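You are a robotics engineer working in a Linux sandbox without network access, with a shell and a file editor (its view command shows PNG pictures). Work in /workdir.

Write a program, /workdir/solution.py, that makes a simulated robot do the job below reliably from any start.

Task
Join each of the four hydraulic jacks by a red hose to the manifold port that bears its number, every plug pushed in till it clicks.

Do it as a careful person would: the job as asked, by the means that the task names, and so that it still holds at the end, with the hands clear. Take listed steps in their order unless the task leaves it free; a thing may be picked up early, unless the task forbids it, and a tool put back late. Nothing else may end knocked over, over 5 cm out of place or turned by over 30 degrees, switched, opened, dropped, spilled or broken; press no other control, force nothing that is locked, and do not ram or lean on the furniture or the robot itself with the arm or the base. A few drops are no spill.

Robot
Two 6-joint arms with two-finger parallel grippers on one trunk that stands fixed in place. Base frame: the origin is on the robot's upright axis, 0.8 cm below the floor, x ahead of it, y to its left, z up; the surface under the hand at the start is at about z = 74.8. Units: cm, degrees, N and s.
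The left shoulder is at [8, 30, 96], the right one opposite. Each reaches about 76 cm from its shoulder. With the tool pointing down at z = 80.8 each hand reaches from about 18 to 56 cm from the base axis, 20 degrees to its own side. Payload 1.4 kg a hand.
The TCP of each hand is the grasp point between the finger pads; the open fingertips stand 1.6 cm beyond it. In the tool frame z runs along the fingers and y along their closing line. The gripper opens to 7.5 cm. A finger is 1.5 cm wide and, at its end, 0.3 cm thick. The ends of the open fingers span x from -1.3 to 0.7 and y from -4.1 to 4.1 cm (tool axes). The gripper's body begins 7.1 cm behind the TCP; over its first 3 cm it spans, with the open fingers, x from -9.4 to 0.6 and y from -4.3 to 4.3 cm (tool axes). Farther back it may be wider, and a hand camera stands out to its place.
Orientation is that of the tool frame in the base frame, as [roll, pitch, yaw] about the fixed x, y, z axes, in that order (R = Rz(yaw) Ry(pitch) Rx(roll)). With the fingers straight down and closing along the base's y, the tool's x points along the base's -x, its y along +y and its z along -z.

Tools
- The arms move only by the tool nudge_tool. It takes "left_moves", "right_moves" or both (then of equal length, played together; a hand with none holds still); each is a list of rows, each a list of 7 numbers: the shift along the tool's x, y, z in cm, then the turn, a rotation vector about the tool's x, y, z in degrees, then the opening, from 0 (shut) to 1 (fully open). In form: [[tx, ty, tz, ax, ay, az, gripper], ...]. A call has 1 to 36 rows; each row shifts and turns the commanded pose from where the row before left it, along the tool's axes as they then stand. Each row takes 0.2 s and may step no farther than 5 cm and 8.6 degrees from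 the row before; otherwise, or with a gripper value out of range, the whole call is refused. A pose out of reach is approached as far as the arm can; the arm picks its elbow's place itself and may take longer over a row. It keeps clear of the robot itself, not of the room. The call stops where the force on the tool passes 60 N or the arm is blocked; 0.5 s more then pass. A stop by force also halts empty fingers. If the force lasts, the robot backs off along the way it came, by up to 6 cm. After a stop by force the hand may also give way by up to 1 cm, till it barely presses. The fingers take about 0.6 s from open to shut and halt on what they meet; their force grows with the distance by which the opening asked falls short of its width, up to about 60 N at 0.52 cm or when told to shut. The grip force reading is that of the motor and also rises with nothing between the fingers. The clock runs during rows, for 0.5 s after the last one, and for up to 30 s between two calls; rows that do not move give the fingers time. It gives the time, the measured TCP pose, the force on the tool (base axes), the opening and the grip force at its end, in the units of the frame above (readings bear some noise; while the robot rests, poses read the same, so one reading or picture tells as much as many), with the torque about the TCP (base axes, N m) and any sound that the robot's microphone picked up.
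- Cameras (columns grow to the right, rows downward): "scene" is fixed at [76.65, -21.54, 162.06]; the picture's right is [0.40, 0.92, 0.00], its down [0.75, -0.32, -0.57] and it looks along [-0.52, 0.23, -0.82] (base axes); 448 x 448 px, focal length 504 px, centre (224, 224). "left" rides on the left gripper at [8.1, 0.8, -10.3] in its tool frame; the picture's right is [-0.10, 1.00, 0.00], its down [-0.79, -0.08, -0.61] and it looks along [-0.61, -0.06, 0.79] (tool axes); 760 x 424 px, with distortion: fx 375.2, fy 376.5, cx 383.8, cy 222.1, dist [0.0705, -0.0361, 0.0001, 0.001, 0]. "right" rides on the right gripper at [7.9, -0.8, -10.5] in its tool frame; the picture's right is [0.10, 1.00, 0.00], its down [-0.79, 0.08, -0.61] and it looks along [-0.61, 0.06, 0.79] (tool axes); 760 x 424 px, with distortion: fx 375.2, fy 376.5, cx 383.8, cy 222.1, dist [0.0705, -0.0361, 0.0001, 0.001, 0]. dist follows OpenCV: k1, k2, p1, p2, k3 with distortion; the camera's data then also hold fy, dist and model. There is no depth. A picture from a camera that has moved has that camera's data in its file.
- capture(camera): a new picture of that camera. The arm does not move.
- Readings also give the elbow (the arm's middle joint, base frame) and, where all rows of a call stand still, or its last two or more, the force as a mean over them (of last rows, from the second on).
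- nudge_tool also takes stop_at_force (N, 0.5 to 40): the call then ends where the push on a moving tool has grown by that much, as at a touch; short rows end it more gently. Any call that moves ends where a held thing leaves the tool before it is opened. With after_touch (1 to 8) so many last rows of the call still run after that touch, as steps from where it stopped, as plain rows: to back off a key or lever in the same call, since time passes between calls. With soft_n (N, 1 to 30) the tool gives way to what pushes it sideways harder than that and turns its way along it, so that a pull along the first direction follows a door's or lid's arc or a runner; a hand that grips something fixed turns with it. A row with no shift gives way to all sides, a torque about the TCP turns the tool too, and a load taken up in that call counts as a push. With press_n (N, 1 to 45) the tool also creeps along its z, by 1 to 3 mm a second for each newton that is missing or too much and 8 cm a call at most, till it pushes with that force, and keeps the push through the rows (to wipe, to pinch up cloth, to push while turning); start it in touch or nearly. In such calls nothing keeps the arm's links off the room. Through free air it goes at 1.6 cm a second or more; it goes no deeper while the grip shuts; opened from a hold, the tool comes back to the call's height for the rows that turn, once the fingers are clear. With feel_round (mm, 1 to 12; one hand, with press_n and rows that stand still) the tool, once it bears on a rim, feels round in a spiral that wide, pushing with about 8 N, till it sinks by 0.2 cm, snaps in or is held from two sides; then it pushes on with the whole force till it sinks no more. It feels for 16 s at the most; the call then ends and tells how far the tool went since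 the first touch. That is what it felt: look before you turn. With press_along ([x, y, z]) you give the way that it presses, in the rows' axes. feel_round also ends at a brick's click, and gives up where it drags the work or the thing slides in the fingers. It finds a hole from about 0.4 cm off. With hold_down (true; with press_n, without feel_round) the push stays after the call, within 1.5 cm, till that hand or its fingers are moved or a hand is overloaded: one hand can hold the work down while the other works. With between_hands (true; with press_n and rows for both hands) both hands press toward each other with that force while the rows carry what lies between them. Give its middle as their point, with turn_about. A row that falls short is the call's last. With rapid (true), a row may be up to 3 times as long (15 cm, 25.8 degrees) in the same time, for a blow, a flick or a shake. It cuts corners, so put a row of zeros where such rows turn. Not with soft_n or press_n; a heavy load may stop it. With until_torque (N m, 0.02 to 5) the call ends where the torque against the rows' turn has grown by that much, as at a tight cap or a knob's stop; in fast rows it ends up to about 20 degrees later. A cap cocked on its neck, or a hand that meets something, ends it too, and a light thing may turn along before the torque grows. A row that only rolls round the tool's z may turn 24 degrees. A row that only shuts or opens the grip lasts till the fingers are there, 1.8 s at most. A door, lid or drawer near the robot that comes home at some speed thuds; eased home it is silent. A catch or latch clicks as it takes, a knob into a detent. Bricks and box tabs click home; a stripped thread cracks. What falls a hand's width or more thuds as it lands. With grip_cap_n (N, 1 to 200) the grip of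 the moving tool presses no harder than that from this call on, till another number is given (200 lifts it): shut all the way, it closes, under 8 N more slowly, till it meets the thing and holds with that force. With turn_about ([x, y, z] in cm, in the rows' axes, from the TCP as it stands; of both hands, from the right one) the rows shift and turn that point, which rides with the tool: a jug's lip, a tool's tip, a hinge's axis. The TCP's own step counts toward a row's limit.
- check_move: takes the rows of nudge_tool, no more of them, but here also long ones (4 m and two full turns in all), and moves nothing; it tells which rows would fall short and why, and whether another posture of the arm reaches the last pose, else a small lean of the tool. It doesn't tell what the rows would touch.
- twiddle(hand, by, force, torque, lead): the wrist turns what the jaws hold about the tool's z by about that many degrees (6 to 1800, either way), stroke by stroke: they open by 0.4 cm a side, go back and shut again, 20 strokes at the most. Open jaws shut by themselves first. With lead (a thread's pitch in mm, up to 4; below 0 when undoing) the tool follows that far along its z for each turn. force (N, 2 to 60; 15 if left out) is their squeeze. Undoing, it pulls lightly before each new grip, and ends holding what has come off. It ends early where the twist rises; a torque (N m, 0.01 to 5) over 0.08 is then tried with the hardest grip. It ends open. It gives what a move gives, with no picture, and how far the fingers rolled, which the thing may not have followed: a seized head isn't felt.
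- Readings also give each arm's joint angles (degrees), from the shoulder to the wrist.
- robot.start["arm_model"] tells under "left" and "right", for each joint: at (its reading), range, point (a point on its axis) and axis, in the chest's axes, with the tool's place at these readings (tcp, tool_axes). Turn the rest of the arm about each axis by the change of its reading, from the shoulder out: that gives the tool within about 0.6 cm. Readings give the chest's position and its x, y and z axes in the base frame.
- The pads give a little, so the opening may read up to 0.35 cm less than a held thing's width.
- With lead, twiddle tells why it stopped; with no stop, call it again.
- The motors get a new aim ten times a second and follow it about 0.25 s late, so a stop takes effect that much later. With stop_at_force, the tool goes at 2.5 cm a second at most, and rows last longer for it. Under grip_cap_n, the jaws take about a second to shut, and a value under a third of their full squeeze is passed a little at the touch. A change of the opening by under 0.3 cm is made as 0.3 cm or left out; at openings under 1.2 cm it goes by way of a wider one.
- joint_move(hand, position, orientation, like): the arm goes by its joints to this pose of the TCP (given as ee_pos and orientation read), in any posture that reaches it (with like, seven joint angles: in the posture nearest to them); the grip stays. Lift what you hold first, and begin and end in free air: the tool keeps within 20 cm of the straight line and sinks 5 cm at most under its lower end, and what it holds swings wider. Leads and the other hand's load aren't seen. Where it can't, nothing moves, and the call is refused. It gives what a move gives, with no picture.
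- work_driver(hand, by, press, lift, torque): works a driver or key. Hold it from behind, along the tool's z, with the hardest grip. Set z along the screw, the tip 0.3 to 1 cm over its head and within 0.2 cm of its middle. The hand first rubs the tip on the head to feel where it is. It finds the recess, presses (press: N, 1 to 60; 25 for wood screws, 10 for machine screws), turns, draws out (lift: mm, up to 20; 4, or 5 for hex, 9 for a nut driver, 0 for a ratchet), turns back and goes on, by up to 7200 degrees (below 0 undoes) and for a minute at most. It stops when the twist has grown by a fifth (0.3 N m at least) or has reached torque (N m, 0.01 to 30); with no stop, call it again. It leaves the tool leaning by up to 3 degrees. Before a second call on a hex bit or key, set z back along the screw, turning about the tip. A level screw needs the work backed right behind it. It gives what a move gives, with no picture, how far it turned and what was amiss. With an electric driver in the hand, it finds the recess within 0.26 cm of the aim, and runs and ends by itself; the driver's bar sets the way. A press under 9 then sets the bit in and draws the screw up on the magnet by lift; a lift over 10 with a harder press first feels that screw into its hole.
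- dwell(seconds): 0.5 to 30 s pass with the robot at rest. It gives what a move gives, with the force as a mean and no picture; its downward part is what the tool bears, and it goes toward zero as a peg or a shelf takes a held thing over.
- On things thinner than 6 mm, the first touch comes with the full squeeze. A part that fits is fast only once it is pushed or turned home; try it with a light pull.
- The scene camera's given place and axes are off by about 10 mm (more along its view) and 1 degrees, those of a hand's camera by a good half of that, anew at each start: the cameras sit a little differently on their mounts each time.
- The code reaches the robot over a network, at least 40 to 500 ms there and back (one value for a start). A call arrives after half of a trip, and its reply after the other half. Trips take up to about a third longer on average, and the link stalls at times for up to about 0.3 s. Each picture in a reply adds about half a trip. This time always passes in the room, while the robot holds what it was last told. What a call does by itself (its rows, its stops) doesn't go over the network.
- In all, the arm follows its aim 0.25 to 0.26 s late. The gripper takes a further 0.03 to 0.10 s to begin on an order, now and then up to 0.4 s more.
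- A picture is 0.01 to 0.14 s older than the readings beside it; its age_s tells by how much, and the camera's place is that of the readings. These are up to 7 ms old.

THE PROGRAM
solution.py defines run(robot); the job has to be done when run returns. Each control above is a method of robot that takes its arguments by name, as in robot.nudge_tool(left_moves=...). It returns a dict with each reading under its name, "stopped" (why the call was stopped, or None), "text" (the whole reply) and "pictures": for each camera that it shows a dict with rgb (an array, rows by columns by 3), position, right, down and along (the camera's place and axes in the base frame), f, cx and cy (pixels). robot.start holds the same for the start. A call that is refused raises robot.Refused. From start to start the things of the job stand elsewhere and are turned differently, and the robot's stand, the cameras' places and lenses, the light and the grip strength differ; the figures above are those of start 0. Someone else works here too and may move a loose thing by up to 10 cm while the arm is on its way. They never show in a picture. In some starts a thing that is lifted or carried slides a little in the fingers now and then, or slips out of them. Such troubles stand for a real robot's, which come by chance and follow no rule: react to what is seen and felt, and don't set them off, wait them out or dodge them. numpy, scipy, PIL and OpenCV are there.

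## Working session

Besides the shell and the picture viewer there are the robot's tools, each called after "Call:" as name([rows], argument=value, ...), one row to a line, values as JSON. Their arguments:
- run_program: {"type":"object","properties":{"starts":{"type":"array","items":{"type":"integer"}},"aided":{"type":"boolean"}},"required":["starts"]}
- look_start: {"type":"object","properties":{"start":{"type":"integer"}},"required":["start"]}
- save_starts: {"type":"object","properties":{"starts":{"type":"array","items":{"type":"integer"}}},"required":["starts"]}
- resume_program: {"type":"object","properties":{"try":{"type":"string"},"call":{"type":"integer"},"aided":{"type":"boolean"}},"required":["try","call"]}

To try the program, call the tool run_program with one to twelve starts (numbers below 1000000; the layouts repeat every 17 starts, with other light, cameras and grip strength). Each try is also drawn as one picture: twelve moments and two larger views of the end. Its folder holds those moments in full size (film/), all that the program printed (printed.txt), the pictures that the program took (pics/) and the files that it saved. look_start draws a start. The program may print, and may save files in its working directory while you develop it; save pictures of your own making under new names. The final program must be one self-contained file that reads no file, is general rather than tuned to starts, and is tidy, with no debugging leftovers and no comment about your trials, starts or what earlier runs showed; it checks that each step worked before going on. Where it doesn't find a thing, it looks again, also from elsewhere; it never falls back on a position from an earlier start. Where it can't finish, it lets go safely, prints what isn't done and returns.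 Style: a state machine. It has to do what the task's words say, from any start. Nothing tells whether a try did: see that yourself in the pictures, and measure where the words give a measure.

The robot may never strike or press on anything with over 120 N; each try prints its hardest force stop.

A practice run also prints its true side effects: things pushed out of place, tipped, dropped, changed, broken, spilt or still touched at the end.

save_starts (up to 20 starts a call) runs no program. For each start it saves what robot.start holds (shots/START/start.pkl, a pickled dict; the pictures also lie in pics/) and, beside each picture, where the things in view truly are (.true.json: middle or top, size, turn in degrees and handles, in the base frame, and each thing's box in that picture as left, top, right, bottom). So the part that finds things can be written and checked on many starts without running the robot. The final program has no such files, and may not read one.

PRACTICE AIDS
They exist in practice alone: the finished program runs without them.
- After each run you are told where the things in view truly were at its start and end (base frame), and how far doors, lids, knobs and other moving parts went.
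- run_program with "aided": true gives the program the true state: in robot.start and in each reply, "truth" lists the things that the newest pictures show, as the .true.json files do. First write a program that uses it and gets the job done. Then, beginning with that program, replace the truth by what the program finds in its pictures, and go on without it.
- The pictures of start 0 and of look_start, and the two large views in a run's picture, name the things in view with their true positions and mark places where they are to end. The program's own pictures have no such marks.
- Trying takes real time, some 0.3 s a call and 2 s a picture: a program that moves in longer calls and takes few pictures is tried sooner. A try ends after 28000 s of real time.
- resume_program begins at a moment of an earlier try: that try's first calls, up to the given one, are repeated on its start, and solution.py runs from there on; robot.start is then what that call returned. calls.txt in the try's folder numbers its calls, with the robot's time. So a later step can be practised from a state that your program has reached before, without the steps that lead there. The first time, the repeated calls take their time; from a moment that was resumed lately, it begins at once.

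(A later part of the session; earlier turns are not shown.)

```bash
cd /workdir; ls; wc -l parts/*.py; cat parts/h_job.py
```

```text
dev
old
parts
pics
runs
shots
solution.py
start0
v
   136 parts/a_geometry.py
   163 parts/b_rig.py
   170 parts/c_model.py
   164 parts/d_plug.py
    89 parts/e_survey.py
   252 parts/f_hose.py
   163 parts/g_arm.py
   294 parts/g_space.py
   506 parts/h_job.py
  1937 total


# ---------------------------------------------------------------- the job

CARRY_Z = 3.3
# Places to survey from: x, y to the arm's own side and z in the base frame, and the hand's tilt.
STATIONS = (([21, 14, 99], -3), ([33, 24, 96], 0), ([33, 2, 95], 2))
PUSHES = (3, 7, 11, 15, 19)  # the steady push grows by these steps (N)
SHOVES = ((28,), (34,), (33, 33), (39, 39), (45, 45))  # then come short shoves, a force for each row
AIMS = 0.13 * np.array([(0, 0), (0, 0), (0, -1), (0, 1), (1, 0), (-1, 0)])  # beside the bore's middle, miss by miss
TUG = 14  # the pull (N) that a plug has to stand if it seems home without a click
MOST_SETBACKS = 35


class Stuck(Exception):
    """The job cannot be finished."""


def unrolled(held):
    """A held plug's pose in the tool frame without its roll."""
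    up = unit(np.cross(held[:3, 0], EY))
    return pose(np.c_[held[:3, 0], np.cross(up, held[:3, 0]), up], held[:3, 3])


def straightening(plug):
    """The turn that lays a plug's axis along x."""
    return np.degrees(np.cross(plug[:3, 0], EX))


class Job:
    """The state machine: each state is a method that gives the next one."""

    def __init__(self, robot):
        self.robot = robot
        self.arms = [Arm(robot, side) for side in ("left", "right")]
        self.number, self.partner = {}, {}  # by socket: its number, and the other socket with that number
        self.seated = set()
        self.layout = self.step = self.pull = None  # the table as last seen, the step in hand, the drag planned for it
        self.plug = self.held = None  # the plug's pose on the table, and in the tool frame while it is held
        self.failures, self.drags, self.lays = (collections.Counter() for _ in range(3))  # by socket
        self.grip_costs = np.tile(GRIP_COSTS, (8, 1))  # by socket; they rise for grips that led nowhere
        self.shunned = []  # places where the fingers did not get hold of a hose, or to which a plug has been pulled
        self.setbacks = self.misses = 0

    def run(self):
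        state = self.locate
        try:
            while state is not None:
                debug_state(self, state)
                state = state()
        except (Stuck, self.robot.Refused, ValueError, LookupError, cv2.error) as trouble:
            self.give_up(trouble)

    # ---- helpers

    def use(self, arm):
        """Makes an arm the working one, with the other out of its way."""
        for other in self.arms:
            if other is not arm:
                other.park()
        self.arm = arm
        return arm

    def look(self, keep=0.0):
        return self.arm.place(self.arm.capture(), self.seated, keep, self.held)

    def setback(self, what, state):
        """Counts a detour and gives the state to go on with, unless there have been too many."""
        debug("SETBACK", what, loud=True)
        self.setbacks += 1
        if self.setbacks > MOST_SETBACKS:
            raise Stuck(what)
        return state

    def failure(self, what, state=None):
        """A setback that tells against the step in hand."""
        self.failures[self.step.socket] += 1
        self.grip_costs[self.step.socket, GRIPS.index(self.step.grip)] += 1
        return self.setback(what, state or self.survey)

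    def wariness(self, step):
        """What a step costs more because the like has been tried before."""
        lays = self.lays[step.socket] * (step.spot is not None or not step.hose.sure[step.end])
        return 6 * self.failures[step.socket] + 10 * lays ** 2 + 4 * self.drags[step.socket] * (step.trouble >= CROWDED)

    def best_drag(self, least):
        """The best drag of the chosen plug or, if nothing fixed bars it, of a loose one beside it; or None."""
        hoses, reach = self.layout.hoses, 4.5 * (self.step.trouble < BARRED)
        drags = [plan_drag(hoses, hose, end, self.arms, least, self.shunned)
                 for hose in hoses for end in hose.loose_ends() if apart(hose.plugs[end], self.plug) <= reach]
        return min(filter(None, drags), key=COST, default=None)

    def see_lying(self, near):
        """Looks at the chosen plug; near tells that it has just been seen from close by. Tells whether it shows."""
        view = self.look(0.7 * near)
        T, quality = fit_plug(view, self.plug, [0.3, 0.3, 0.2, 8, 4, 3] if near else [0.6, 0.6, 0.3, 10, 6, 7])
        if quality < 0.7:
            T, quality = max([(T, quality)] + find_plugs(view, self.plug[:2, 3], (2.5, 2.5)), key=lambda fit: fit[1])
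        debug("   lying q", round(quality, 2), view.marks_seen, T[:3, 3], euler(T))
        leeway = 1.0 if near and quality < 0.8 else 2.5
        shows = quality > 0.66 and plug_gap(T, self.plug) < leeway and T[2, 3] > PLUG_Z - 0.6
        if shows:
            self.plug = T
        return shows

    def come_over(self, hand_for, width):
        """Steers the open fingers by sight to above a pose that goes with the plug's. Tells whether it was seen."""
        arm = self.arm
        arm.opening = width / FULL_WIDTH
        stands = [shifted(hand_for(self.plug), 3.5 * EZ - EX)]
        stands += [shifted(grip_pose(self.plug, *way), 9 * EZ - 2 * EX) for way in ((0, 5), (35, 15), (-35, 15))]
        for stand in stands:
            if arm.room(stand) > 2 and rig_distance(apply(stand, hand_points(width))) > 0.3:
                arm.travel(shifted(stand, (CRUISE_Z - 2 - stand[2, 3]) * EZ))
                arm.move(stand, step=2)
                if self.see_lying(False):
                    break
        else:
            return False
        if stand is not stands[0]:
            arm.move(shifted(hand_for(self.plug), 7 * EZ - EX))
        for _ in range(4):
            arm.move(shifted(hand_for(self.plug), 2.6 * EZ), step=1.5)
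            self.see_lying(True)
            miss = (hand_for(self.plug) - arm.tool())[:2, 3]
            debug("   miss", miss)
            if np.linalg.norm(miss) < 0.45 and abs(miss @ self.plug[:2, 1]) < 0.2:
                break
        return True

    def lower(self, goal):
        """Lowers the hand slowly, but not on against something in the way. Tells whether it got near enough."""
        arm = self.arm
        for above, near in ((0.5, 0), (0, 0.32), (0, 0.4), (0, 0.4)):
            aim = shifted(goal, above * EZ)
            moved = arm.move(aim, step=0.7)
            debug("   down", (arm.tool() - aim)[:3, 3])
            if not moved or arm.distance(aim) < near or (arm.tool() - aim)[2, 3] > 0.8:
                break
        return np.linalg.norm((arm.tool() - goal)[:3, 3] / [1, 1, 0.7]) < 1

    def insertion_pose(self, depth, offset=(0, 0)):
        """The hand's pose with the tip of the held plug at a depth in its socket."""
        return pose(None, MOUTHS[self.step.socket] + [depth - NIPPLE_END, *offset]) @ inv(unrolled(self.held))

    def see_held(self, keep=0.7, give=0):
        """Looks at the plug in the hand. Gives its pose in the rig frame, or None unless it is held well.

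        Under load the pads may give by some more degrees."""
        arm = self.arm
        if not 1.5 < arm.width < 2.5:
            return None
        view = self.look(keep)
        T, quality = track_plug(view, arm.tool() @ self.held)
        debug("   held q", round(quality, 2), "n", view.marks_seen, "tip", tip_of(T) - MOUTHS[self.step.socket], "ang", euler(T), "H", -inv(unrolled(inv(arm.tool()) @ T))[:3, 3], "tilt %.1f" % np.degrees(np.arcsin((inv(arm.tool()) @ T)[2, 0])), "w", arm.width)
        if quality < 0.55:
            return None
        change = inv(arm.tool() @ self.held) @ T
        change = np.r_[change[:3, 3], rotvec(change[:3, :3])]
        small = np.linalg.norm(change[:3]) < 0.2 and np.linalg.norm(change[3:]) < 3
        self.held = self.held @ twist(change * (0.5 if small else 1.0))
        back, _, up = inv(unrolled(self.held))[:3, 3] * [-1, 1, 1]
        tilt = np.degrees(np.arcsin(self.held[2, 0]))
        return arm.tool() @ self.held if 0.4 < back < 2.1 and up < 1.35 and 22 - give < tilt < 41 + give else None

    def see_depth(self, keep):
        """How deep the held plug's tip is in its socket; minus infinity if it is not held well or not in line."""
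        plug = self.see_held(keep, 6)
        in_line = plug is not None and np.linalg.norm((tip_of(plug) - MOUTHS[self.step.socket])[1:]) < 0.8
        return tip_of(plug)[0] if in_line else -np.inf

    def press(self, forces, axes, lag):
        """Presses the held plug along its socket with these forces in turn. Tells whether the arm kept it up."""
        arm = self.arm
        tip = MOUTHS[self.step.socket] + (tip_of(arm.tool() @ self.held)[0] + 0.3) * EX
        goal = pose(axes, tip - axes @ tip_of(self.held))
        commands = [arm.loaded(goal, lag, tip, force) for force in forces]
        return arm.play(commands, 14.9, 25.7, rapid=True) if forces[0] > forces[-1] else arm.play(commands)

    def ease(self, first, last, lag):
        """Takes the force on the held plug down from one value to another, where it stands."""
        arm = self.arm
        tip = tip_of(arm.tool() @ self.held)
        arm.play([arm.loaded(arm.tool(), lag, tip, force) for force in [*range(first - 4, last, -4), last, last]])

    def let_go(self, width=GRIP_WIDTH + 0.3):
        """Opens the fingers and draws them off, up and back."""
        arm = self.arm
        arm.grip(width / FULL_WIDTH)
        self.held = None
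        arm.move(shifted(arm.tool(), [-0.3, 0, 3]), shifted(arm.tool(), [-2, 0, 7]), step=2)

    def put_down(self, spot):
        """Lays what the hand holds on the table."""
        arm = self.arm
        _, tilt, back = self.step.grip
        goal = shifted(grip_pose(spot, 0, min(tilt, 30), back or 3 * (arm.width < 1.5)), 0.25 * EZ)
        arm.travel(shifted(goal, (CARRY_Z - goal[2, 3]) * EZ), CARRY_Z, step=2.5)
        arm.move(shifted(goal, 2 * EZ), step=1.5)
        self.lower(goal)
        self.let_go()
        self.layout.note_move([self.plug], [spot])

    def put_back(self):
        """Draws what the hand holds away from the rig and lays it on a free spot."""
        arm = self.arm
        arm.move(shifted(arm.tool(), min(0, -7 - arm.tool()[0, 3]) * EX), step=1)
        self.put_down(free_spot(self.layout.hoses, self.step.hose, self.step.end, [arm]))

    def check_seats(self, view, sockets):
        """Strikes off the sockets that a view shows empty or with the plug short of home. Gives those it can't tell."""
        unknown = set()
        for socket in sockets:
            T, quality = socket_plug(view, socket)
            debug("   seated", socket, "q", round(quality, 2), view.marks_seen, tip_of(T) - MOUTHS[socket], euler(T), bore_shows(view, socket))
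            if tip_of(T)[0] < SEATED_DEPTH - 0.4 if quality > 0.65 else bore_shows(view, socket):
                self.seated.discard(socket)
            elif quality <= 0.65:
                unknown.add(socket)
        return unknown

    # ---- states

    def locate(self):
        """Finds the rig from each hand's camera, calibrates the arms on it and reads the numbers."""
        votes = np.zeros((8, 4))
        for arm in self.arms[::-1]:
            self.use(arm)
            arm.opening = 1.0
            for position in ([25, 22, 99], [30, 10, 95], [35, 25, 93]):
                arm.move(arm.from_base(position, 0))
                if arm.calibration.observe_fingers(arm.capture(), arm.seat, arm.width):
                    break
            views = [self.find_rig(arm)]
            for position, tilt, yaw in (([-22, 22, 19], 5, -15), ([-10, 16, 9], 25, -25), ([-10, 14, 7], 30, 15)):
                goal = pose(hand_axes(tilt, arm.sign * yaw), np.multiply(position, [1, arm.sign, 1]))
                if arm.room(goal) > 5:
                    arm.move(goal)
                    view = arm.capture_past_fingers()
                    views.append(arm.place(view, self.seated, first=search_rig(view) if len(views) < 2 else None))
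            for view in views:
                for socket, scores in view.numbers.items():
                    votes[socket] += scores - scores.min()
            debug("calib", [v.marks_seen for v in views], arm.calibration.x[:18])
        if (votes.max(1) == 0).any():
            return self.setback("not all numbers could be read", self.locate)
        jacks, ports = (group[linear_sum_assignment(-votes[group].T)[1]].tolist()
                        for group in (np.flatnonzero(IS_JACK), np.flatnonzero(~IS_JACK)))
        self.number = dict(zip(jacks + ports, [1, 2, 3, 4] * 2))
        self.partner = dict(zip(jacks + ports, ports + jacks))
        debug("partners", jacks, ports)
        return self.survey

    def find_rig(self, arm):
        fresh = arm.calibration
        for position, tilt in (([30, 8, 100], 10), ([28, 18, 101], 12), ([28, 0, 100], 8), ([24, 8, 104], 16)):
            arm.move(arm.from_base(position, tilt))
            view = arm.capture_past_fingers()
            marks = search_rig(view)
            if marks is not None:
                arm.calibration = copy.deepcopy(fresh)
                if arm.place(view, self.seated, first=marks).marks_seen >= 8:
                    return view
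                arm.calibration = fresh
        raise Stuck("the jacks and the manifold were not found")

    def survey(self):
        """Finds the loose plugs and follows their hoses, from as many places as it takes to be sure."""
        if len(self.seated) == 8 or any(arm.pops for arm in self.arms):
            return self.inspect
        sightings = []
        aside = np.random.default_rng(self.setbacks).uniform(-3, 3, 3) * [1, 1, 0] * (self.setbacks > 0)
        arms = sorted(self.arms, key=lambda arm: arm is not self.arm)
        for (position, tilt), arm in itertools.product(STATIONS, arms):
            self.use(arm).opening = 1.0 if arm.opening > 0.2 else 0.0
            arm.travel(arm.from_base(position + aside, tilt))
            view = arm.place(arm.capture_past_fingers(), self.seated)
            hanging = [socket_plug(view, socket) for socket in self.failures if socket not in self.seated]
            lying = [fit for fit in find_plugs(view) if not behind_socket(view, fit[0], self.seated)]
            found = distinct(lying + [fit for fit in hanging if fit[1] > 0.72])
            view.hose_cost = hose_map(view, [T for T, _ in found] + [seated_pose(socket) for socket in self.seated])
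            sightings.append((view, found))
            layout = Layout(sightings, self.seated, self.partner, self.layout)
            debug("survey", arm.side, view.marks_seen, "missing", layout.missing, "surplus", layout.surplus, "sure", [int(layout.sure(i)) for i in range(len(layout.ends))], [round(c - layout.ranked[0][0]) for c, _ in layout.ranked[1:3]])
            enough = len(sightings) > 1 or self.layout is not None
            if enough and not layout.missing and all(all(hose.sure) for hose in layout.hoses):
                break
        debug_layout(layout, sightings)
        self.layout = layout
        if layout.surplus > 0 and self.seated:
            return self.inspect
        return self.choose

    def choose(self):
        """Picks the next plug and its socket, and whether the plug has to be pulled clear first."""
        joined = [hose.sockets for hose in self.layout.hoses if not hose.loose_ends()]
        if any(self.partner[first] != second for first, second in joined):
            return self.setback("a hose seems to join different numbers", self.survey)
        planner = Planner(self.layout.hoses, self.partner, self.arms, self.grip_costs)
        steps = [step for step in planner.options(planner.hoses) if step.hose.sure[step.end] is not None]
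        steps.sort(key=lambda step: (not step.hose.sure[step.end], step.cost + self.wariness(step)))
        debug("options", [(s.socket, s.arm.side[0] + 'P' * (s.spot is not None), round(s.cost), round(s.trouble), s.grip) for s in steps[:12]])
        for step in steps:
            self.step, self.plug, self.misses = step, step.hose.plugs[step.end], 0
            drags = self.drags[step.socket]
            debug("chose", self.plug[:3, 3], round(heading(self.plug)), "for", step.socket, step.grip, round(step.trouble), step.spot is not None and step.spot[:2, 3], "" if step.hose.sure[step.end] else "UNSURE")
            needed = step.trouble >= BARRED or self.failures[step.socket] > 2 * drags + (step.trouble < CROWDED)
            if needed or (step.trouble >= CROWDED and drags < 2):
                self.pull = self.best_drag(2 + 2.5 * (drags % 3))
                if self.pull is not None and (needed or self.pull.cost < CROWDED / 2):
                    return self.drag
            if step.trouble < BARRED:
                return self.grasp
        return self.setback("no plug can be got at", self.survey)

    def drag(self):
        """Takes a plug that is hemmed in, or the one in its way, by its ferrule or its hose and pulls it clear."""
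        _, seen, arm, pinch, motion = self.pull
        self.plug = seen
        self.drags[self.step.socket] += 1
        self.use(arm)

        def hand_for(plug):
            return shifted(pinch, (plug - seen)[:3, 3] * [1, 1, 0])

        debug("drag", arm.side, pinch[:2, 3], round(euler(pinch)[2]), "plug", seen[:2, 3], "to", (motion @ seen)[:2, 3], round(euler(motion)[2]), round(self.pull.cost))
        self.come_over(hand_for, PINCH_WIDTH)
        lag = arm.lag()
        if self.lower(hand_for(self.plug)):
            arm.grip(0.0, PINCH_FORCE)
            debug("   pinched", arm.width)
        holds = 0.25 < arm.width < (1.5 if apart(pinch, seen) < 4 else 0.95)
        if holds:
            arm.move(shifted(motion @ hand_for(self.plug), 0.5 * EZ), step=0.8, lag=lag)
            self.layout.note_move([seen], [motion @ seen])
        self.shunned.append(motion @ seen if holds else pinch)
        self.let_go(PINCH_WIDTH)
        return self.setback("a plug stays hemmed in", self.survey)

    def grasp(self):
        """Takes the plug, by its hexagon where there is room, draws it away from the rig and lifts it."""
        step, grip = self.step, self.step.grip
        arm, width = self.use(step.arm), grip_width(grip)
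        if not self.come_over(lambda plug: grip_pose(plug, *grip), width):
            return self.failure("the plug is no longer where it was")
        goal, lag = shifted(grip_pose(self.plug, *grip), -0.05 * grip.back * EZ), arm.lag()
        balls = clutter(self.layout.hoses, step.hose, step.end)
        if Room([shifted(goal, -0.2 * EX)], width - 0.4).trouble(balls)[0] >= BARRED:
            step.hose.plugs[step.end] = self.plug
            return self.failure("there is no room for the fingers", self.choose)
        if not self.lower(goal):
            self.let_go(width)
            self.grip_costs[step.socket, GRIPS.index(grip)] += 10
            return self.failure("the fingers did not get down to the plug")
        arm.grip(0.0, PINCH_FORCE if grip.back else FULL_FORCE)
        roll = 30 * (arm.width < 2 * HEX_FLAT)
        self.held = inv(grip_pose(pose(), 0, grip.tilt, grip.back)) @ twist([-0.25, 0, 0, roll, 0, 0])
        out = shifted(goal, way_out(self.plug, np.vstack(balls[:2])))
        arm.move(shifted(out, 0.4 * EZ), shifted(out, 3.5 * EZ), step=1.2, lag=lag)
        debug("   lifted", (arm.tool() - out)[:3, 3] - 3.5 * EZ, arm.width)
        if arm.width < (0.25 if grip.back else 0.9) or (arm.tool() - out)[2, 3] < 2.1:
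            return self.recover
        if step.spot is None and grip in PUSHING_GRIPS and can_push(arm, step.socket) and step.hose.sure[step.end]:
            return self.recover if self.see_held(0.5) is None else self.carry
        return self.lay

    def lay(self):
        """Lays the plug ready for later, or where its hose shows better, or for a better grip or the other arm."""
        step = self.step
        arms = [arm for arm in self.arms if arm is step.arm or not can_push(step.arm, step.socket)]
        self.put_down(free_spot(self.layout.hoses, step.hose, step.end, arms) if step.spot is None else step.spot)
        self.lays[step.socket] += 1
        self.grip_costs[step.socket] += 15 * LAYING_ONLY * (step.grip not in PUSHING_GRIPS)
        if self.lays[step.socket] > 2:
            return self.setback("a plug does not stay where it is laid", self.survey)
        return self.survey

    def carry(self):
        """Brings the plug before its socket. It swings past it to push a loose other end out of the way."""
        arm, step = self.arm, self.step
        stops = [self.insertion_pose(-2.5, (0, 2.5))]
        swing = min(8 - step.hose.gap(1 - step.end, seated_pose(step.socket)), 4.5)
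        if len(step.hose.loose_ends()) == 2 and swing > 2:
            stops.insert(0, self.insertion_pose(-3.5, ((2 * step.end - 1) * swing, 2.5)))
        for stop in stops:
            if arm.room(stop) > 3:
                arm.travel(stop, CARRY_Z, step=2.5)
                debug("   carried", (arm.tool() - stop)[:3, 3])
                if arm.width < 1.5 or arm.distance(stop) > 3:
                    return self.recover
        return self.recover if self.see_held(0.0) is None else self.align

    def align(self):
        """Steers the tip by sight onto the socket's axis, till it stands just before the bore."""
        offset = AIMS[self.misses]
        for depth in (-1.7, -0.9) + (-0.4,) * 6:
            self.arm.move(self.insertion_pose(depth, offset), step=1)
            plug = self.see_held()
            if plug is None:
                return self.recover
            tip = tip_of(plug) - MOUTHS[self.step.socket]
            if tip[0] > -0.7 and np.linalg.norm(tip[1:] - offset) < 0.11 and np.linalg.norm(straightening(plug)) < 2:
                break
        return self.push if np.linalg.norm(tip[1:]) < 0.6 else self.recover

    def push(self):
        """Slides the tip into the bore, then pushes the plug straight in, harder and harder, till it clicks."""
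        arm = self.arm
        lag, clicks, unloaded = arm.lag(), arm.clicks, copy.deepcopy(arm.calibration)
        for aim in (0.35, 0.5, 0.5):
            arm.move(self.insertion_pose(aim, AIMS[self.misses]), step=0.4)
            depth = self.see_depth(0.7)
            if not -1 < depth < 0.25:
                break
        kept, shoves, home = 0, list(SHOVES), False
        for _ in range(len(SHOVES) * (len(PUSHES) + 1)):
            if home or not shoves or depth < (0.03 * kept - 0.15 if kept > 5 else -1):
                break
            if kept <= 0:
                axes, trim = self.insertion_pose(0)[:3, :3], np.zeros(3)
            trim = np.clip(trim + 0.6 * straightening(arm.tool() @ self.held) * (kept > 0), -7, 7)
            force = next((force for force in PUSHES if force > kept), kept)
            shove = shoves.pop(0) if force == kept else ()
            kept = force * self.press([*shove, force, force], rot(trim) @ axes, lag)
            debug("  push", force, shove, "kept", kept, "click", arm.clicks - clicks, "trim", trim)
            debug_stat(arm.clicks > clicks, self.step.socket, force, shove, self.misses)
            home = arm.clicks > clicks
            depth = depth if home else self.see_depth(0.5)
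            if not home and sum(shove) > 30 and depth > SEATED_DEPTH - 0.1:
                self.ease(kept, -TUG, lag)
                kept, depth = -TUG, self.see_depth(0.3)
                home = depth > SEATED_DEPTH - 0.15
                debug("TUG", home, loud=True)
        self.ease(kept, 0, lag)
        arm.calibration = unloaded
        return self.release if home or arm.clicks > clicks else self.withdraw

    def withdraw(self):
        """Draws a plug that did not go in back from its socket, to aim anew."""
        self.misses += 1
        debug("MISS", self.step.socket, loud=True)
        for _ in range(2):
            self.see_held(0.3)
            self.arm.move(self.insertion_pose(-1.7), step=0.6)
        if self.see_depth(0.3) > SEATED_DEPTH - 0.15:
            return self.release
        return self.recover if self.misses == len(AIMS) or self.see_held() is None else self.align

    def release(self):
        """Lets go of the plug that has clicked, and sees that it stays."""
        socket = self.step.socket
        self.let_go()
        self.seated.add(socket)
        self.layout.note_move(self.step.hose.plugs, self.step.after.plugs)
        self.check_seats(self.look(), [socket])
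        return self.survey if socket in self.seated else self.failure("the plug did not stay in")

    def recover(self):
        """After a poor grip or a slip: lays down what is still held, or opens the empty hand."""
        if self.arm.width < 0.25:
            self.let_go()
            return self.failure("the plug slipped out of the fingers")
        self.put_back()
        return self.failure("the plug was not held well")

    def inspect(self):
        """Looks closely at every plug that has been pushed in."""
        before, popped = set(self.seated), any(arm.pops for arm in self.arms)
        for arm in self.arms:
            arm.pops = 0
        for pair in ({0, 1}, {2, 3}, {4, 5}, {6, 7}):
            unknown = pair & self.seated
            for aside in (0, 3, -3):
                if unknown:
                    goal = pose(hand_axes(20), [-4, SOCKET_Y[list(pair)].mean() + aside, CRUISE_Z])
                    arm = self.use(max(self.arms, key=lambda arm: min(arm.room(goal), 20) + (arm is self.arm)))
                    arm.opening = 1.0
                    arm.travel(goal)
                    unknown = self.check_seats(self.look(), unknown)
        if popped or before != self.seated:
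            self.failures.update(before - self.seated)
            return self.setback("a plug has come out", self.survey)
        return self.finish if len(self.seated) == 8 else self.choose

    def finish(self):
        """Takes both hands away from the work."""
        for arm in self.arms:
            arm.park()
        print("All four jacks are joined to their ports.")

    def give_up(self, trouble):
        """Tells what is left to do, lays down what is held and takes both hands away."""
        left = ", ".join(f"{'jack' if IS_JACK[socket] else 'port'} {number}"
                         for socket, number in self.number.items() if socket not in self.seated)
        print(f"Not done: {trouble}. Still without a plug: {left or 'none' if self.number else 'all jacks and ports'}.")
        if self.held is not None:
            self.put_back()
        elif self.arm.opening == 0 and self.arm.width > 0.25:
            self.let_go(PINCH_WIDTH)
        for arm in self.arms:
            arm.park()


def run(robot):
    Job(robot).run()
```

```bash
cd /workdir; cat parts/g_arm.py; cat dev/build.sh
```

```text
# ---------------------------------------------------------------- an arm with its camera

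JOINT_STIFFNESS = np.array([80, 80, 80, 10, 10, 10])  # N m a radian
JOINT_SLACK = np.array([0.1, 0.42, 0.2, 0.2, 0.22, 0.15])  # degrees by which friction holds a joint back
CRUISE_Z = 9.0
FULL_FORCE = 200  # a grip without a cap
STAND_EDGE = (20, 90)  # a hand's camera has to stay before this x or over this z to clear the robot's stand


class Arm:
    """Moves a hand to poses in the rig frame. The soft joints trail their command, so it keeps count of that."""

    def __init__(self, robot, side):
        self.robot, self.side = robot, side
        self.sign = 1 if side == "left" else -1
        self.kinematics = Kinematics(robot.start, side)
        self.calibration = Calibration(self.kinematics)
        self.clicks = self.pops = 0
        self.read(robot.start)
        self.command, self.slack = self.reading, np.zeros(6)
        self.adrift = False  # after a stop the command is not known till the hand is free again
        self.opening = min(1.0, self.width / FULL_WIDTH)
        self.seat = inv(self.reading) @ View(robot.start["pictures"][side]).given

    def read(self, reply):
        self.q = np.array(reply[self.side + "_joint angles"])[self.kinematics.used]
        axes = Rotation.from_euler("xyz", reply[self.side + "_orientation"], degrees=True).as_matrix()
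        self.reading = pose(axes, reply[self.side + "_ee_pos"])
        self.width = reply[self.side + "_width"]
        self.listen(reply)

    def listen(self, reply):
        self.clicks += bool(re.search(r"heard:.*(snap|click)", reply["text"]))
        self.pops += bool(re.search(r"heard:.*pop", reply["text"]))
        debug_reply(self, reply)

    def tool(self):
        return self.calibration.to_rig(self.q) @ self.reading

    def from_base(self, position, tilt, yaw=0.0):
        """A hand's pose in the rig frame, from its place in the base frame with y toward the arm's own side."""
        base = twist(self.calibration.x[Calibration.BASE])
        return base @ pose(hand_axes(tilt, self.sign * yaw), np.multiply(position, [1, self.sign, 1]))

    def solve(self, goal):
        """The joints' readings at a pose, and their room to their limits in degrees."""
        x = self.calibration.x
        q, room = self.kinematics.inverse(inv(twist(x[Calibration.BASE])) @ goal, self.kinematics.home)
        return q - x[Calibration.OFFSET] - x[Calibration.PLAY], room

    def room(self, *goals):
        """The joints' least room at some poses; a centimetre between camera and stand counts as ten degrees."""
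        rooms = []
        for q, room in map(self.solve, goals):
            camera = (self.kinematics.forward(q)[0] @ self.seat)[:3, 3]
            rooms.append(min(room, 10 * (camera[::2] - STAND_EDGE).max()))
        return min(rooms)

    def lag(self):
        """The shift and turn by which the command leads the hand, beyond the joints' slack."""
        rest = self.command_for(self.q)
        shift, turn = (self.command - rest)[:3, 3], rotvec(self.command[:3, :3] @ rest[:3, :3].T)
        return np.r_[shift / max(1, np.linalg.norm(shift) / 2), turn / max(1, np.linalg.norm(turn) / 5)]

    def command_for(self, q, lag=(0,) * 6):
        T = self.kinematics.forward(q + self.slack)[0] @ inv(self.kinematics.forward(self.q)[0]) @ self.reading
        return pose(rot(lag[3:]) @ T[:3, :3], T[:3, 3] + lag[:3])

    def play(self, commands, step=4.5, turn=8.0, **options):
        """Leads the command through poses, a row at least for each. Tells whether it got to the end."""
        rows, at = [], self.command
        for goal in commands:
            shift, spin = (goal - at)[:3, 3], rotvec(at[:3, :3].T @ goal[:3, :3])
            count = int(max(1, np.ceil(np.linalg.norm(shift) / step), np.ceil(np.linalg.norm(spin) / turn)))
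            rows += [np.r_[shift @ at[:3, :3] @ rot(spin * k / count) / count, spin / count, self.opening].tolist()
                     for k in range(count)]
            at = goal
        for first in range(0, len(rows), 36):
            reply = self.robot.nudge_tool(**{self.side + "_moves": rows[first:first + 36]}, **options)
            self.read(reply)
            if reply["stopped"] or "out of reach" in reply["text"]:
                self.command, self.adrift = self.reading, True
                return False
        self.command = at
        return True

    def move(self, *goals, step=4.5, lag=None):
        """Leads the hand through poses, taking up the slack of each joint that turns back."""
        commands, lag = [], self.lag() if lag is None else lag
        for before, goal in zip((self.tool(), *goals), goals):
            q = self.solve(goal)[0]
            back = self.kinematics.toward(self.kinematics.forward(q)[0] @ inv(goal) @ before, q)[0]
            self.slack = np.clip(self.slack - 4 * back, -JOINT_SLACK, JOINT_SLACK)
            commands.append(self.command_for(q, lag))
        arrived = self.play(commands + commands[-1:], step)
        if arrived and self.adrift:
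            self.command = self.command_for(self.q)
        return arrived

    def distance(self, goal):
        return np.linalg.norm((goal - self.tool())[:3, 3])

    def travel(self, goal, height=CRUISE_Z, step=4.5):
        """Goes to a pose by way of a height that clears plugs and hoses.

        Small errors add up in the count of the command, so it begins anew wherever the hand ends in free air."""
        self.adrift |= goal[2, 3] >= CRUISE_Z
        ends = self.tool(), goal
        raised = [shifted(T, EZ * (height - T[2, 3])) for T in ends if T[2, 3] < height - 0.5]
        self.adrift = not self.move(*raised, goal, step=step)

    def grip(self, opening, force=FULL_FORCE):
        self.opening = opening
        self.play([self.command] * 4, grip_cap_n=force)

    def park(self):
        goal = self.from_base([24, 36, 100], 5)
        if self.distance(goal) > 5:
            self.travel(goal)

    def loaded(self, goal, lag, point, force):
        """The command that holds the hand at a pose while a point on it presses along x with a force."""
        q = self.solve(goal)[0]
        T, points, axes = self.kinematics.forward(q)
        torques = np.cross(axes, apply(T @ inv(goal), point) - points) @ (T @ inv(goal))[:3, 0] * force / 100
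        return self.command_for(q + np.degrees(torques / JOINT_STIFFNESS), lag)

    def capture(self):
        reply = self.robot.capture(camera=self.side)
        self.listen(reply)
        view = View(reply["pictures"][self.side])
        view.q, self.reading = self.q, view.given @ inv(self.seat)
        mask_fingers(view, self.seat @ twist(self.calibration.x[Calibration.SEAT]), self.width, 2)
        return view

    def capture_past_fingers(self):
        """One picture made of two, with the fingers open and shut, so that they hide next to nothing."""
        view = self.capture()
        self.grip(float(self.opening < 0.5))
        other = self.capture()
        rays = view.rays(np.indices(view.clear.shape)[::-1].reshape(2, -1).T).reshape(view.rgb.shape)
        same = other.project(view.T[:3, 3] + rays * (view.T[2, 3] - TOP_HEIGHT) / np.maximum(-rays[..., 2:], 0.3))
        rgb, clear = sample(other.rgb, same), sample(other.clear, same)
        free = [cv2.distanceTransform(mask, cv2.DIST_L2, 3) for mask in (view.clear, clear)]
        gain = np.median(((view.rgb + 1.0) / (rgb + 1.0))[np.minimum(*free) > 10], 0)
        filled = free[0] < np.minimum(free[1], 12)
        view.rgb = np.where(filled[..., None], np.clip(rgb * gain, 0, 255).astype(np.uint8), view.rgb)
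        view.clear = view.clear | clear
        return view

    def place(self, view, plugged, keep=0.0, held=None, first=None):
        """Sets a view's pose by the rig's marks. keep tells how much of the joints' play still holds."""
        self.calibration.forget_play(keep)
        clear = view.clear.copy()
        if held is not None:
            view.T = self.calibration.camera(view)
            mask_plug(view, self.tool() @ held)
        view.marks_seen, view.numbers = self.calibration.observe_rig(view, plugged, first)
        view.clear, view.tone = clear, tones(view)
        debug_view(self, view)
        return view
#!/bin/bash
cd /workdir
cat parts/*.py dev/dbg.py > dev/sol.py
cat parts/*.py | grep -v '^ *debug[_a-z]*(' > dev/final.py
if [ "$1" = final ]; then cp dev/final.py solution.py; else cp dev/sol.py solution.py; fi
python -m py_compile dev/sol.py
```

```bash
cd /workdir; cat parts/g_space.py
```

```text
# ---------------------------------------------------------------- room for the hand, and the order of the work

GRIP_BACK, GRIP_UP = 1.5, 0.74  # the TCP behind and over the middle of a held hexagon
PAD_AHEAD = 0.7  # the middle of the pads before the TCP
GRIP_WIDTH = 3.15
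PINCH_WIDTH, PINCH_FORCE = 2.4, 25  # for taking a hose or a ferrule
# A way to take a plug: the fingers' turn against its axis, their tilt and their distance behind the hexagon.
# Tilted further, they stand back from the rig; upright, they reach nearer to the robot.
Grip = collections.namedtuple("Grip", "turn tilt back")
PUSHING_GRIPS = [Grip(turn, tilt, 0) for tilt in (30, 36) for turn in (0, -12, 12, -24, 24)]
UPRIGHT = 8
GRIPS = PUSHING_GRIPS + [Grip(turn, tilt, back) for tilt, back in ((UPRIGHT, 0), (30, 1.8), (30, 3.8))
                         for turn in (0, -18, 18)]
LAYING_ONLY = np.array([grip not in PUSHING_GRIPS for grip in GRIPS])
GRIP_COSTS = 25 * LAYING_ONLY + [0.12 * abs(turn) + 0.3 * max(0, tilt - 30) + 4 * back for turn, tilt, back in GRIPS]
CROWDED, BARRED = 30.0, 100.0  # what a grip costs with a loose thing, or a fixed thing, in the way
WORK_WIDTH = 27.0  # plugs are laid no farther from the rig's middle
READY_GAPS = np.array([5, 6.5, 8, 9.5])  # a loose end that lies so far beside its mate's socket stays about where it is

# An end of a hose is taken to its socket, or laid ready on a spot; after is the hose as it is then likely to lie.
Step = collections.namedtuple("Step", "cost trouble hose end socket spot after arm grip")
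# A plug is pulled over the table: the hand takes its ferrule or its hose at a pose and makes a motion.
Drag = collections.namedtuple("Drag", "cost plug arm pinch motion")
COST = operator.itemgetter(0)


def grip_pose(plug, turn=0, tilt=30, back=0):
    """The hand's pose on a plug, whatever the plug's roll."""
    pitch = -np.degrees(np.arcsin(plug[2, 0]))
    level = pose(rot(EZ * heading(plug)) @ rot(EY * pitch * (abs(pitch) > 4)), plug[:3, 3])
    pads = level @ pose(rot(EZ * turn), (PAD_AHEAD - GRIP_BACK - back) * EX)
    return pads @ pose(hand_axes(tilt), [-PAD_AHEAD, 0, GRIP_UP])


def grip_width(grip):
    return PINCH_WIDTH if grip.back else GRIP_WIDTH + 0.03 * abs(grip.turn)


@functools.lru_cache(None)
def hand_points(width):
    """Points on the fingers and the gripper's body, in the tool frame."""
    behind = np.arange(-1.6, 10, 0.6)
    front = np.interp(behind, [-1.6, 2.1, 5.5, 7.1], [-0.5, -3.9, -9, -9.4])
    thickness = np.interp(behind, [-1.6, 1.16, 4.33, 5.3], [0.3, 0.75, 2.06, 2.6])
    return np.array([[x, side * (width / 2 + out), -z] for z, edge, thick in zip(behind, front, thickness)
                     for x in np.linspace(edge, 0.6, 5) for out in (0, thick) for side in (-1, 1)])


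def plug_balls(plug):
    """A plug as a row of balls: x, y, z and radius."""
    places = np.outer([-2.4, -1.7, -0.7, 0, 0.7, 1.7, 2.4], EX)
    return np.c_[apply(plug, places), [FERRULE_RADIUS] * 2 + [HEX_CORNER] * 3 + [NIPPLE_RADIUS] * 2]


def hose_balls(hose, end=None, skip=7.0):
    """The fixed, hanging and lying parts of a hose as balls, without the plug and the first stretch at an end."""
    run = HOSE_STEP * np.arange(len(hose.line))
    doubt = np.minimum(0.15 * np.minimum(run, run[::-1]), 0 if hose.traced else 1.5)
    balls = np.c_[hose.line_from(end), HOSE_RADIUS + doubt][run >= (0 if end is None else skip)]
    hangs = balls[:, 2] > PLUG_Z + 0.6
    fixed, lying = [balls[:0]], [balls[~hangs]]
    for other in {0, 1} - {end}:
        (lying if hose.sockets[other] is None else fixed).append(plug_balls(hose.plugs[other]))
    return np.vstack(fixed), balls[hangs], np.vstack(lying)


def clutter(hoses, own, end, skip=7.0):
    """The balls of all hoses that an end of one of them has to mind."""
    by_hose = [hose_balls(hose, end if hose is own else None, skip) for hose in hoses]
    return [np.vstack(balls) for balls in zip(*by_hose)]


def ball_distance(clouds, balls):
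    """The least distance from each cloud of points to balls; points without a height count at any height."""
    gaps = cdist(clouds.reshape(-1, clouds.shape[-1]), balls[:, :clouds.shape[-1]]) - balls[:, 3]
    return gaps.reshape(len(clouds), -1).min(1, initial=9.0)


def rig_distance(clouds):
    x, y, z = np.moveaxis(clouds, -1, 0)
    aside = np.abs(y[..., None] - SOCKET_Y)
    jacks = np.maximum(np.hypot(x - 5, aside[..., IS_JACK].min(-1)) - JACK_RADIUS, z - 7)
    sockets = np.maximum(np.hypot(aside.min(-1), z) - 1.3, -x)
    manifold, plate = np.maximum(3.25 - x, z - 10), np.maximum(1 - x, z - TABLE_Z - 1.2)
    return np.min([jacks, sockets, manifold, plate], (0, -1))


class Room:
    """The room that the hand needs to come down to each of some poses, and to lift a plug from there."""

    def __init__(self, hands, widths, plugs=()):
        widths = np.broadcast_to(widths, len(hands))
        tips = np.array([[x, y, 1.6] for x in (-0.5, 0.6) for y in np.linspace(-0.5, 0.5, 7)])
        self.points = np.array([apply(hand, hand_points(width)) for hand, width in zip(hands, widths)])
        self.column = np.array([apply(hand, tips * [1, width + 0.3, 1])[:, :2] for hand, width in zip(hands, widths)])
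        if plugs:
            self.column = np.hstack([self.column, [plug_balls(plug)[:-2, :2] for plug in plugs]])
        self.rig = rig_distance(self.points)

    @classmethod
    def for_grips(cls, plugs, grips=GRIPS):
        return cls(*zip(*[(grip_pose(plug, *grip), grip_width(grip), plug) for plug in plugs for grip in grips]))

    def trouble(self, balls, rig=True):
        """What each pose costs for the things that are near."""
        fixed, hanging, lying = balls
        hard = np.minimum(ball_distance(self.points, fixed), self.rig if rig else 9)
        high = np.min([ball_distance(self.column, hanging) - 0.9, ball_distance(self.column, fixed) - 0.15,
                       2 * ball_distance(self.points, hanging) + 0.5], 0)
        low = ball_distance(self.column, lying) - 0.15
        return (np.select([hard < 0.2, high < 0, low < 0], [BARRED, 1.5 * CROWDED, CROWDED], 0)
                + 10 * np.maximum(0, 1 - hard) + 8 * np.maximum(0, np.maximum(1.3 - high, 0.9 - low)))


def way_out(plug, overhead):
    """The shift along the table after which a plug rises without catching on the sockets or what hangs from them."""
    shifts = np.outer(np.arange(0, 4.1, 0.5), -plug[:3, 0] * [1, 1, 0])
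    gaps = ball_distance(plug_balls(plug)[-3:, :2] + shifts[:, None, :2], overhead)
    shift = shifts[np.minimum(gaps, 1.2).argmax()]
    return shift - max(0.5, (tip_of(plug) + shift)[0] + 1.5) * EX


def reach_trouble(arm, hand):
    room = arm.room(hand, shifted(hand, 7 * EZ))
    return BARRED if room < 3 else 0.2 * max(0, 25 - room) + 0.3 * max(0, -arm.sign * hand[1, 3] - 3)


def can_push(arm, socket):
    return arm.room(grip_pose(seated_pose(socket))) >= 20


class Planner:
    """Shares out the hoses as they lie, and orders the plugs so that each is likely to lie free in its turn."""

    def __init__(self, hoses, partner, arms, grip_costs):
        self.arms, self.grip_costs = arms, grip_costs
        self.hoses = tuple(sorted(hoses, key=lambda hose: -sum(hose.plugs)[1, 3]))
        pairs = sorted({tuple(sorted(pair)) for pair in partner.items()}, key=lambda pair: -SOCKET_Y[list(pair)].sum())
        begun = [next((pair for pair in pairs if set(pair) & set(hose.sockets)), None) for hose in self.hoses]
        free = (pair for pair in pairs if pair not in begun)
        self.pairs = [pair or next(free) for pair in begun]
        for method in (self.rest, self.moves, self.snag, self.room, self.nearness, self.fetch):
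            setattr(self, method.__name__, functools.lru_cache(None)(method))

    def options(self, hoses):
        """The steps that could come next, each with the cost of it and of all that follows."""
        risk = self.risk(hoses)
        for k, (hose, pair) in enumerate(zip(hoses, self.pairs)):
            for end, socket, spot, bring, after in self.moves(hose, pair):
                nearness, fetch = np.array([self.nearness(hose, end, other) for other in hoses]), self.fetch(hose, end)
                costs = np.minimum(nearness, 0.8 * BARRED).sum(0)[:, None] + fetch + bring + self.grip_costs[socket]
                arm, grip = divmod(costs[0].argmin(), len(GRIPS))
                cost = costs.min((1, 2)).mean() + risk + sum(self.snag(hose, after, other) for other in hoses)
                cost += 0.97 * self.rest(hoses[:k] + (after,) + hoses[k + 1:])
                trouble = nearness[:, 0, grip].max() + fetch[arm, grip]
                yield Step(cost, trouble, hose, end, socket, spot, after, self.arms[arm], GRIPS[grip])

    def rest(self, hoses):
        return min((step.cost for step in self.options(hoses)), default=0.0)

    @staticmethod
    def risk(hoses):
        """What half-joined hoses cost: they may be mixed up, and a loose end may be hemmed in between seated plugs."""
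        seated = SOCKET_Y[[socket for hose in hoses for socket in hose.sockets if socket is not None]]
        begun = [(SOCKET_Y[hose.sockets[1 - end]], 1 - 2 * end)
                 for hose in hoses for end in hose.loose_ends() if hose.sockets[1 - end] is not None]
        return (sum(1 + 15 * (abs(side * (seated - y) - 5) < 4.5).any() for y, side in begun)
                + 10 * sum(abs(a - b) < 6 for (a, _), (b, _) in itertools.combinations(begun, 2)))

    def moves(self, hose, pair):
        """What can be done with a hose: the end, its socket, a spot or None, the cost by arm and the hose afterwards.

        A spot lies beside the socket for the other end or, to undo a crossing, beside the other end itself.
        The lower leg of a crossing only takes the upper one along, and among the ports there is no room for that."""
        moves, crossed = [], hose.sockets == [None, None] and hose.upper is not None
        width = WORK_WIDTH + 3 * crossed
        for end in hose.loose_ends():
            socket = pair[1 - end] if pair[end] in hose.sockets else pair[end]
            goal, mate = seated_pose(socket), hose.plugs[1 - end] if crossed else seated_pose(sum(pair) - socket)
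            lower = 45 * (crossed and end != hose.upper)
            cost = self.upset(hose, end, goal, 2) + lower + crossed * (60 if IS_JACK[socket] else 140)
            moves.append((end, socket, None, cost + self.bring(goal), hose.after(end, goal, socket)))
            if hose in self.hoses and (crossed or not 4 < hose.gap(end, mate) < 11):
                places = np.clip(mate[1, 3] + (1 - 2 * end) * (READY_GAPS + 2 * crossed), -width, width)
                spots = [pose(None, [x, y, PLUG_Z]) for y in places for x in (-5, -8, -11)]
                usual = spots[2 + len(hose.loose_ends()) + crossed]
                costs = 0.3 * spot_trouble(self.hoses, hose, end, spots)
                costs += [6 + 0.12 * plug_gap(usual, spot) + self.upset(hose, end, spot, 4 + 3 * crossed)
                          for spot in spots]
                spot = spots[costs.argmin()]
                if costs.min() < 40:
                    moves.append((end, socket, spot, costs.min() + lower + self.bring(spot), hose.after(end, spot)))
        return moves

    @staticmethod
    def snag(hose, after, other):
        """What it costs that a loose hose, as it is moved, takes along the loose end of a half-joined one."""
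        if len(hose.loose_ends()) < 2 or len(other.loose_ends()) != 1:
            return 0
        touching = hose.line[cdist(hose.line, other.line).min(1) < 2]
        return 2 * min(cdist(touching, after.line).min(1).max(initial=0), 10)

    @staticmethod
    def upset(hose, end, goal, least):
        """What it costs that a loose other end is pulled along, or twists the hose with less than some gap."""
        if hose.sockets[1 - end] is not None:
            return 0
        gap = hose.gap(1 - end, goal)
        return 12 * max(0, least - gap) + 0.5 * max(0, gap - np.interp(gap, LANDING[0], LANDING[1]))

    def room(self, hose, end):
        return Room.for_grips(hose.guesses if hose.sure[end] is None else [hose.plugs[end]])

    def nearness(self, hose, end, other):
        """What each grip costs for another hose, by each place where a plug may lie."""
        balls = hose_balls(other, end if other is hose else None)
        return self.room(hose, end).trouble(balls, other is hose).reshape(-1, len(GRIPS))

    def fetch(self, hose, end):
        """By arm, the cost of reaching each grip on a plug."""
        hands = [grip_pose(hose.plugs[end], *grip) for grip in GRIPS]
        return np.array([[reach_trouble(arm, hand) for hand in hands] for arm in self.arms])

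    def bring(self, goal):
        """By arm, the cost of bringing a plug to a pose; an arm that does not reach it has to hand the plug over."""
        rooms = np.array([[arm.room(grip_pose(goal))] for arm in self.arms])
        return np.where(rooms < 20, 25, 0.1 * np.maximum(0, 60 - rooms))


def pinches(hoses, hose, end, arms):
    """The ways to take hold of a plug's ferrule or of its hose: the cost, the arm and the hand's pose."""
    plug, line = hose.plugs[end], hose.line_from(end)
    holds = [(0.0, apply(plug, -2.6 * EX), plug[:3, 0])]
    holds += [(k * HOSE_STEP, line[k], line[k - 2] - line[k + 2]) for k in range(3, 20, 2)]
    for (length, point, way), turn, arm in itertools.product(holds, (0, -20, 20), arms):
        level = pose(rot(EZ * (np.degrees(np.arctan2(way[1], way[0])) + turn)), [*point[:2], PLUG_Z - 0.2])
        hands = [level @ pose(hand_axes(tilt), [-PAD_AHEAD, 0, GRIP_UP]) for tilt in (30, UPRIGHT)]
        hand = max(hands, key=lambda hand: min(arm.room(shifted(hand, -2 * EX)), 10))
        cost = Room([hand], PINCH_WIDTH).trouble(clutter(hoses, hose, end, length + 5))[0] + reach_trouble(arm, hand)
        if cost < BARRED:
            yield cost + 1.5 * length + 0.1 * abs(turn), arm, hand


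def plan_drag(hoses, hose, end, arms, least, shunned):
    """The best way to pull a plug clear by at least some distance, or None. It keeps off the shunned places."""
    def shun(T):
        return 20 * sum(apart(T, place) < 2.5 for place in shunned)

    plug, tied = hose.plugs[end], hose.sockets[1 - end] is not None
    holds = [(cost + shun(hand), arm, hand) for cost, arm, hand in pinches(hoses, hose, end, arms)]
    balls, bend = clutter(hoses, hose, end, HOSE_LENGTH / 2), hose.line_from(end)[len(hose.line) * 2 // 5] * [1, 1, 0]
    drags = []
    # A hose gives easily round its bend, but springs back from a pull along it unless it is loose at both ends.
    for turn, back in itertools.product(range(-42, 43, 3), (0.5,) if tied else (0.5, 4, 7)):
        motion = pose(rot(EZ * turn), bend - back * EX) @ pose(None, -bend)
        motion = shifted(motion, min(0, 0.5 - tip_of(motion @ plug)[0]) * EX)
        way = (motion @ plug - plug)[:3, 3]
        places = [shifted(motion @ plug, -spring * unit(way)) for spring in (0.3, 1.3)]
        trouble = Room.for_grips(places).trouble(balls).reshape(2, -1).min(1).mean()
        gaps = ball_distance(np.linspace(plug_balls(plug), plug_balls(places[0]), 12)[..., :2], balls[2])
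        sweeps = gaps.min() < min(gaps[0] - 0.3, 0.5)
        strain = tied * max(0, abs(hose.gap(1 - end, places[1]) - 9) - 5)
        for cost, arm, hand in sorted(holds, key=COST)[:4]:
            path = [shifted(motion @ hand, share * (hand - motion @ hand)[:3, 3]) for share in np.linspace(0, 0.8, 5)]
            worst = Room(path, 1.0).trouble((*balls[:2], balls[2][:0])).max()
            if max(worst, trouble) < BARRED and np.linalg.norm(way) > least:
                cost = trouble + 0.5 * (cost + shun(places[0])) + 0.2 * worst + CROWDED * sweeps + 6 * strain
                drags.append(Drag(cost + 0.4 * np.linalg.norm(way), plug, arm, hand, motion))
    return next((drag for drag in sorted(drags, key=COST) if drag.arm.room(drag.motion @ drag.pinch) > 3), None)


def spot_trouble(hoses, hose, end, spots):
    """What it costs to lay a plug on each of some spots and to take it from there again."""
    room = Room([grip_pose(spot) for spot in spots], GRIP_WIDTH + 1.5, spots)
    return room.trouble(clutter(hoses, hose, end, HOSE_LENGTH / 2))


def free_spot(hoses, hose, end, arms):
    """A pose on the table, near where a plug lay but away from the others, at which each of these arms can take it."""
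    if hose.sockets[1 - end] is None:
        rests = [pose(None, [x, y, PLUG_Z]) for x in (-4, -8, -12, -16)
                 for y in np.linspace(-WORK_WIDTH, WORK_WIDTH, 37)]
    else:
        rests = [shifted(trailing_pose(end, hose.plugs[1 - end], gap), -1.2 * EX) for gap in np.arange(5, 15.1, 0.5)]
    spots = [pose(rot(EZ * heading(rest) / 2), rest[:3, 3]) for rest in rests]
    balls = clutter(hoses, hose, end, HOSE_LENGTH / 2)
    costs = Room.for_grips(rests, PUSHING_GRIPS[:3]).trouble(balls).reshape(len(rests), -1).min(1)
    costs += 0.5 * spot_trouble(hoses, hose, end, spots) + [0.5 * plug_gap(spot, hose.plugs[end]) for spot in spots]
    for plug in (other.plugs[k] for other in hoses if other is not hose for k in other.loose_ends()):
        costs += [2 * max(0, 7 - apart(spot, plug)) for spot in spots]
    in_reach = (spots[k] for k in costs.argsort() if all(arm.room(grip_pose(spots[k])) > 18 for arm in arms))
    return next(in_reach, hose.plugs[end])
```

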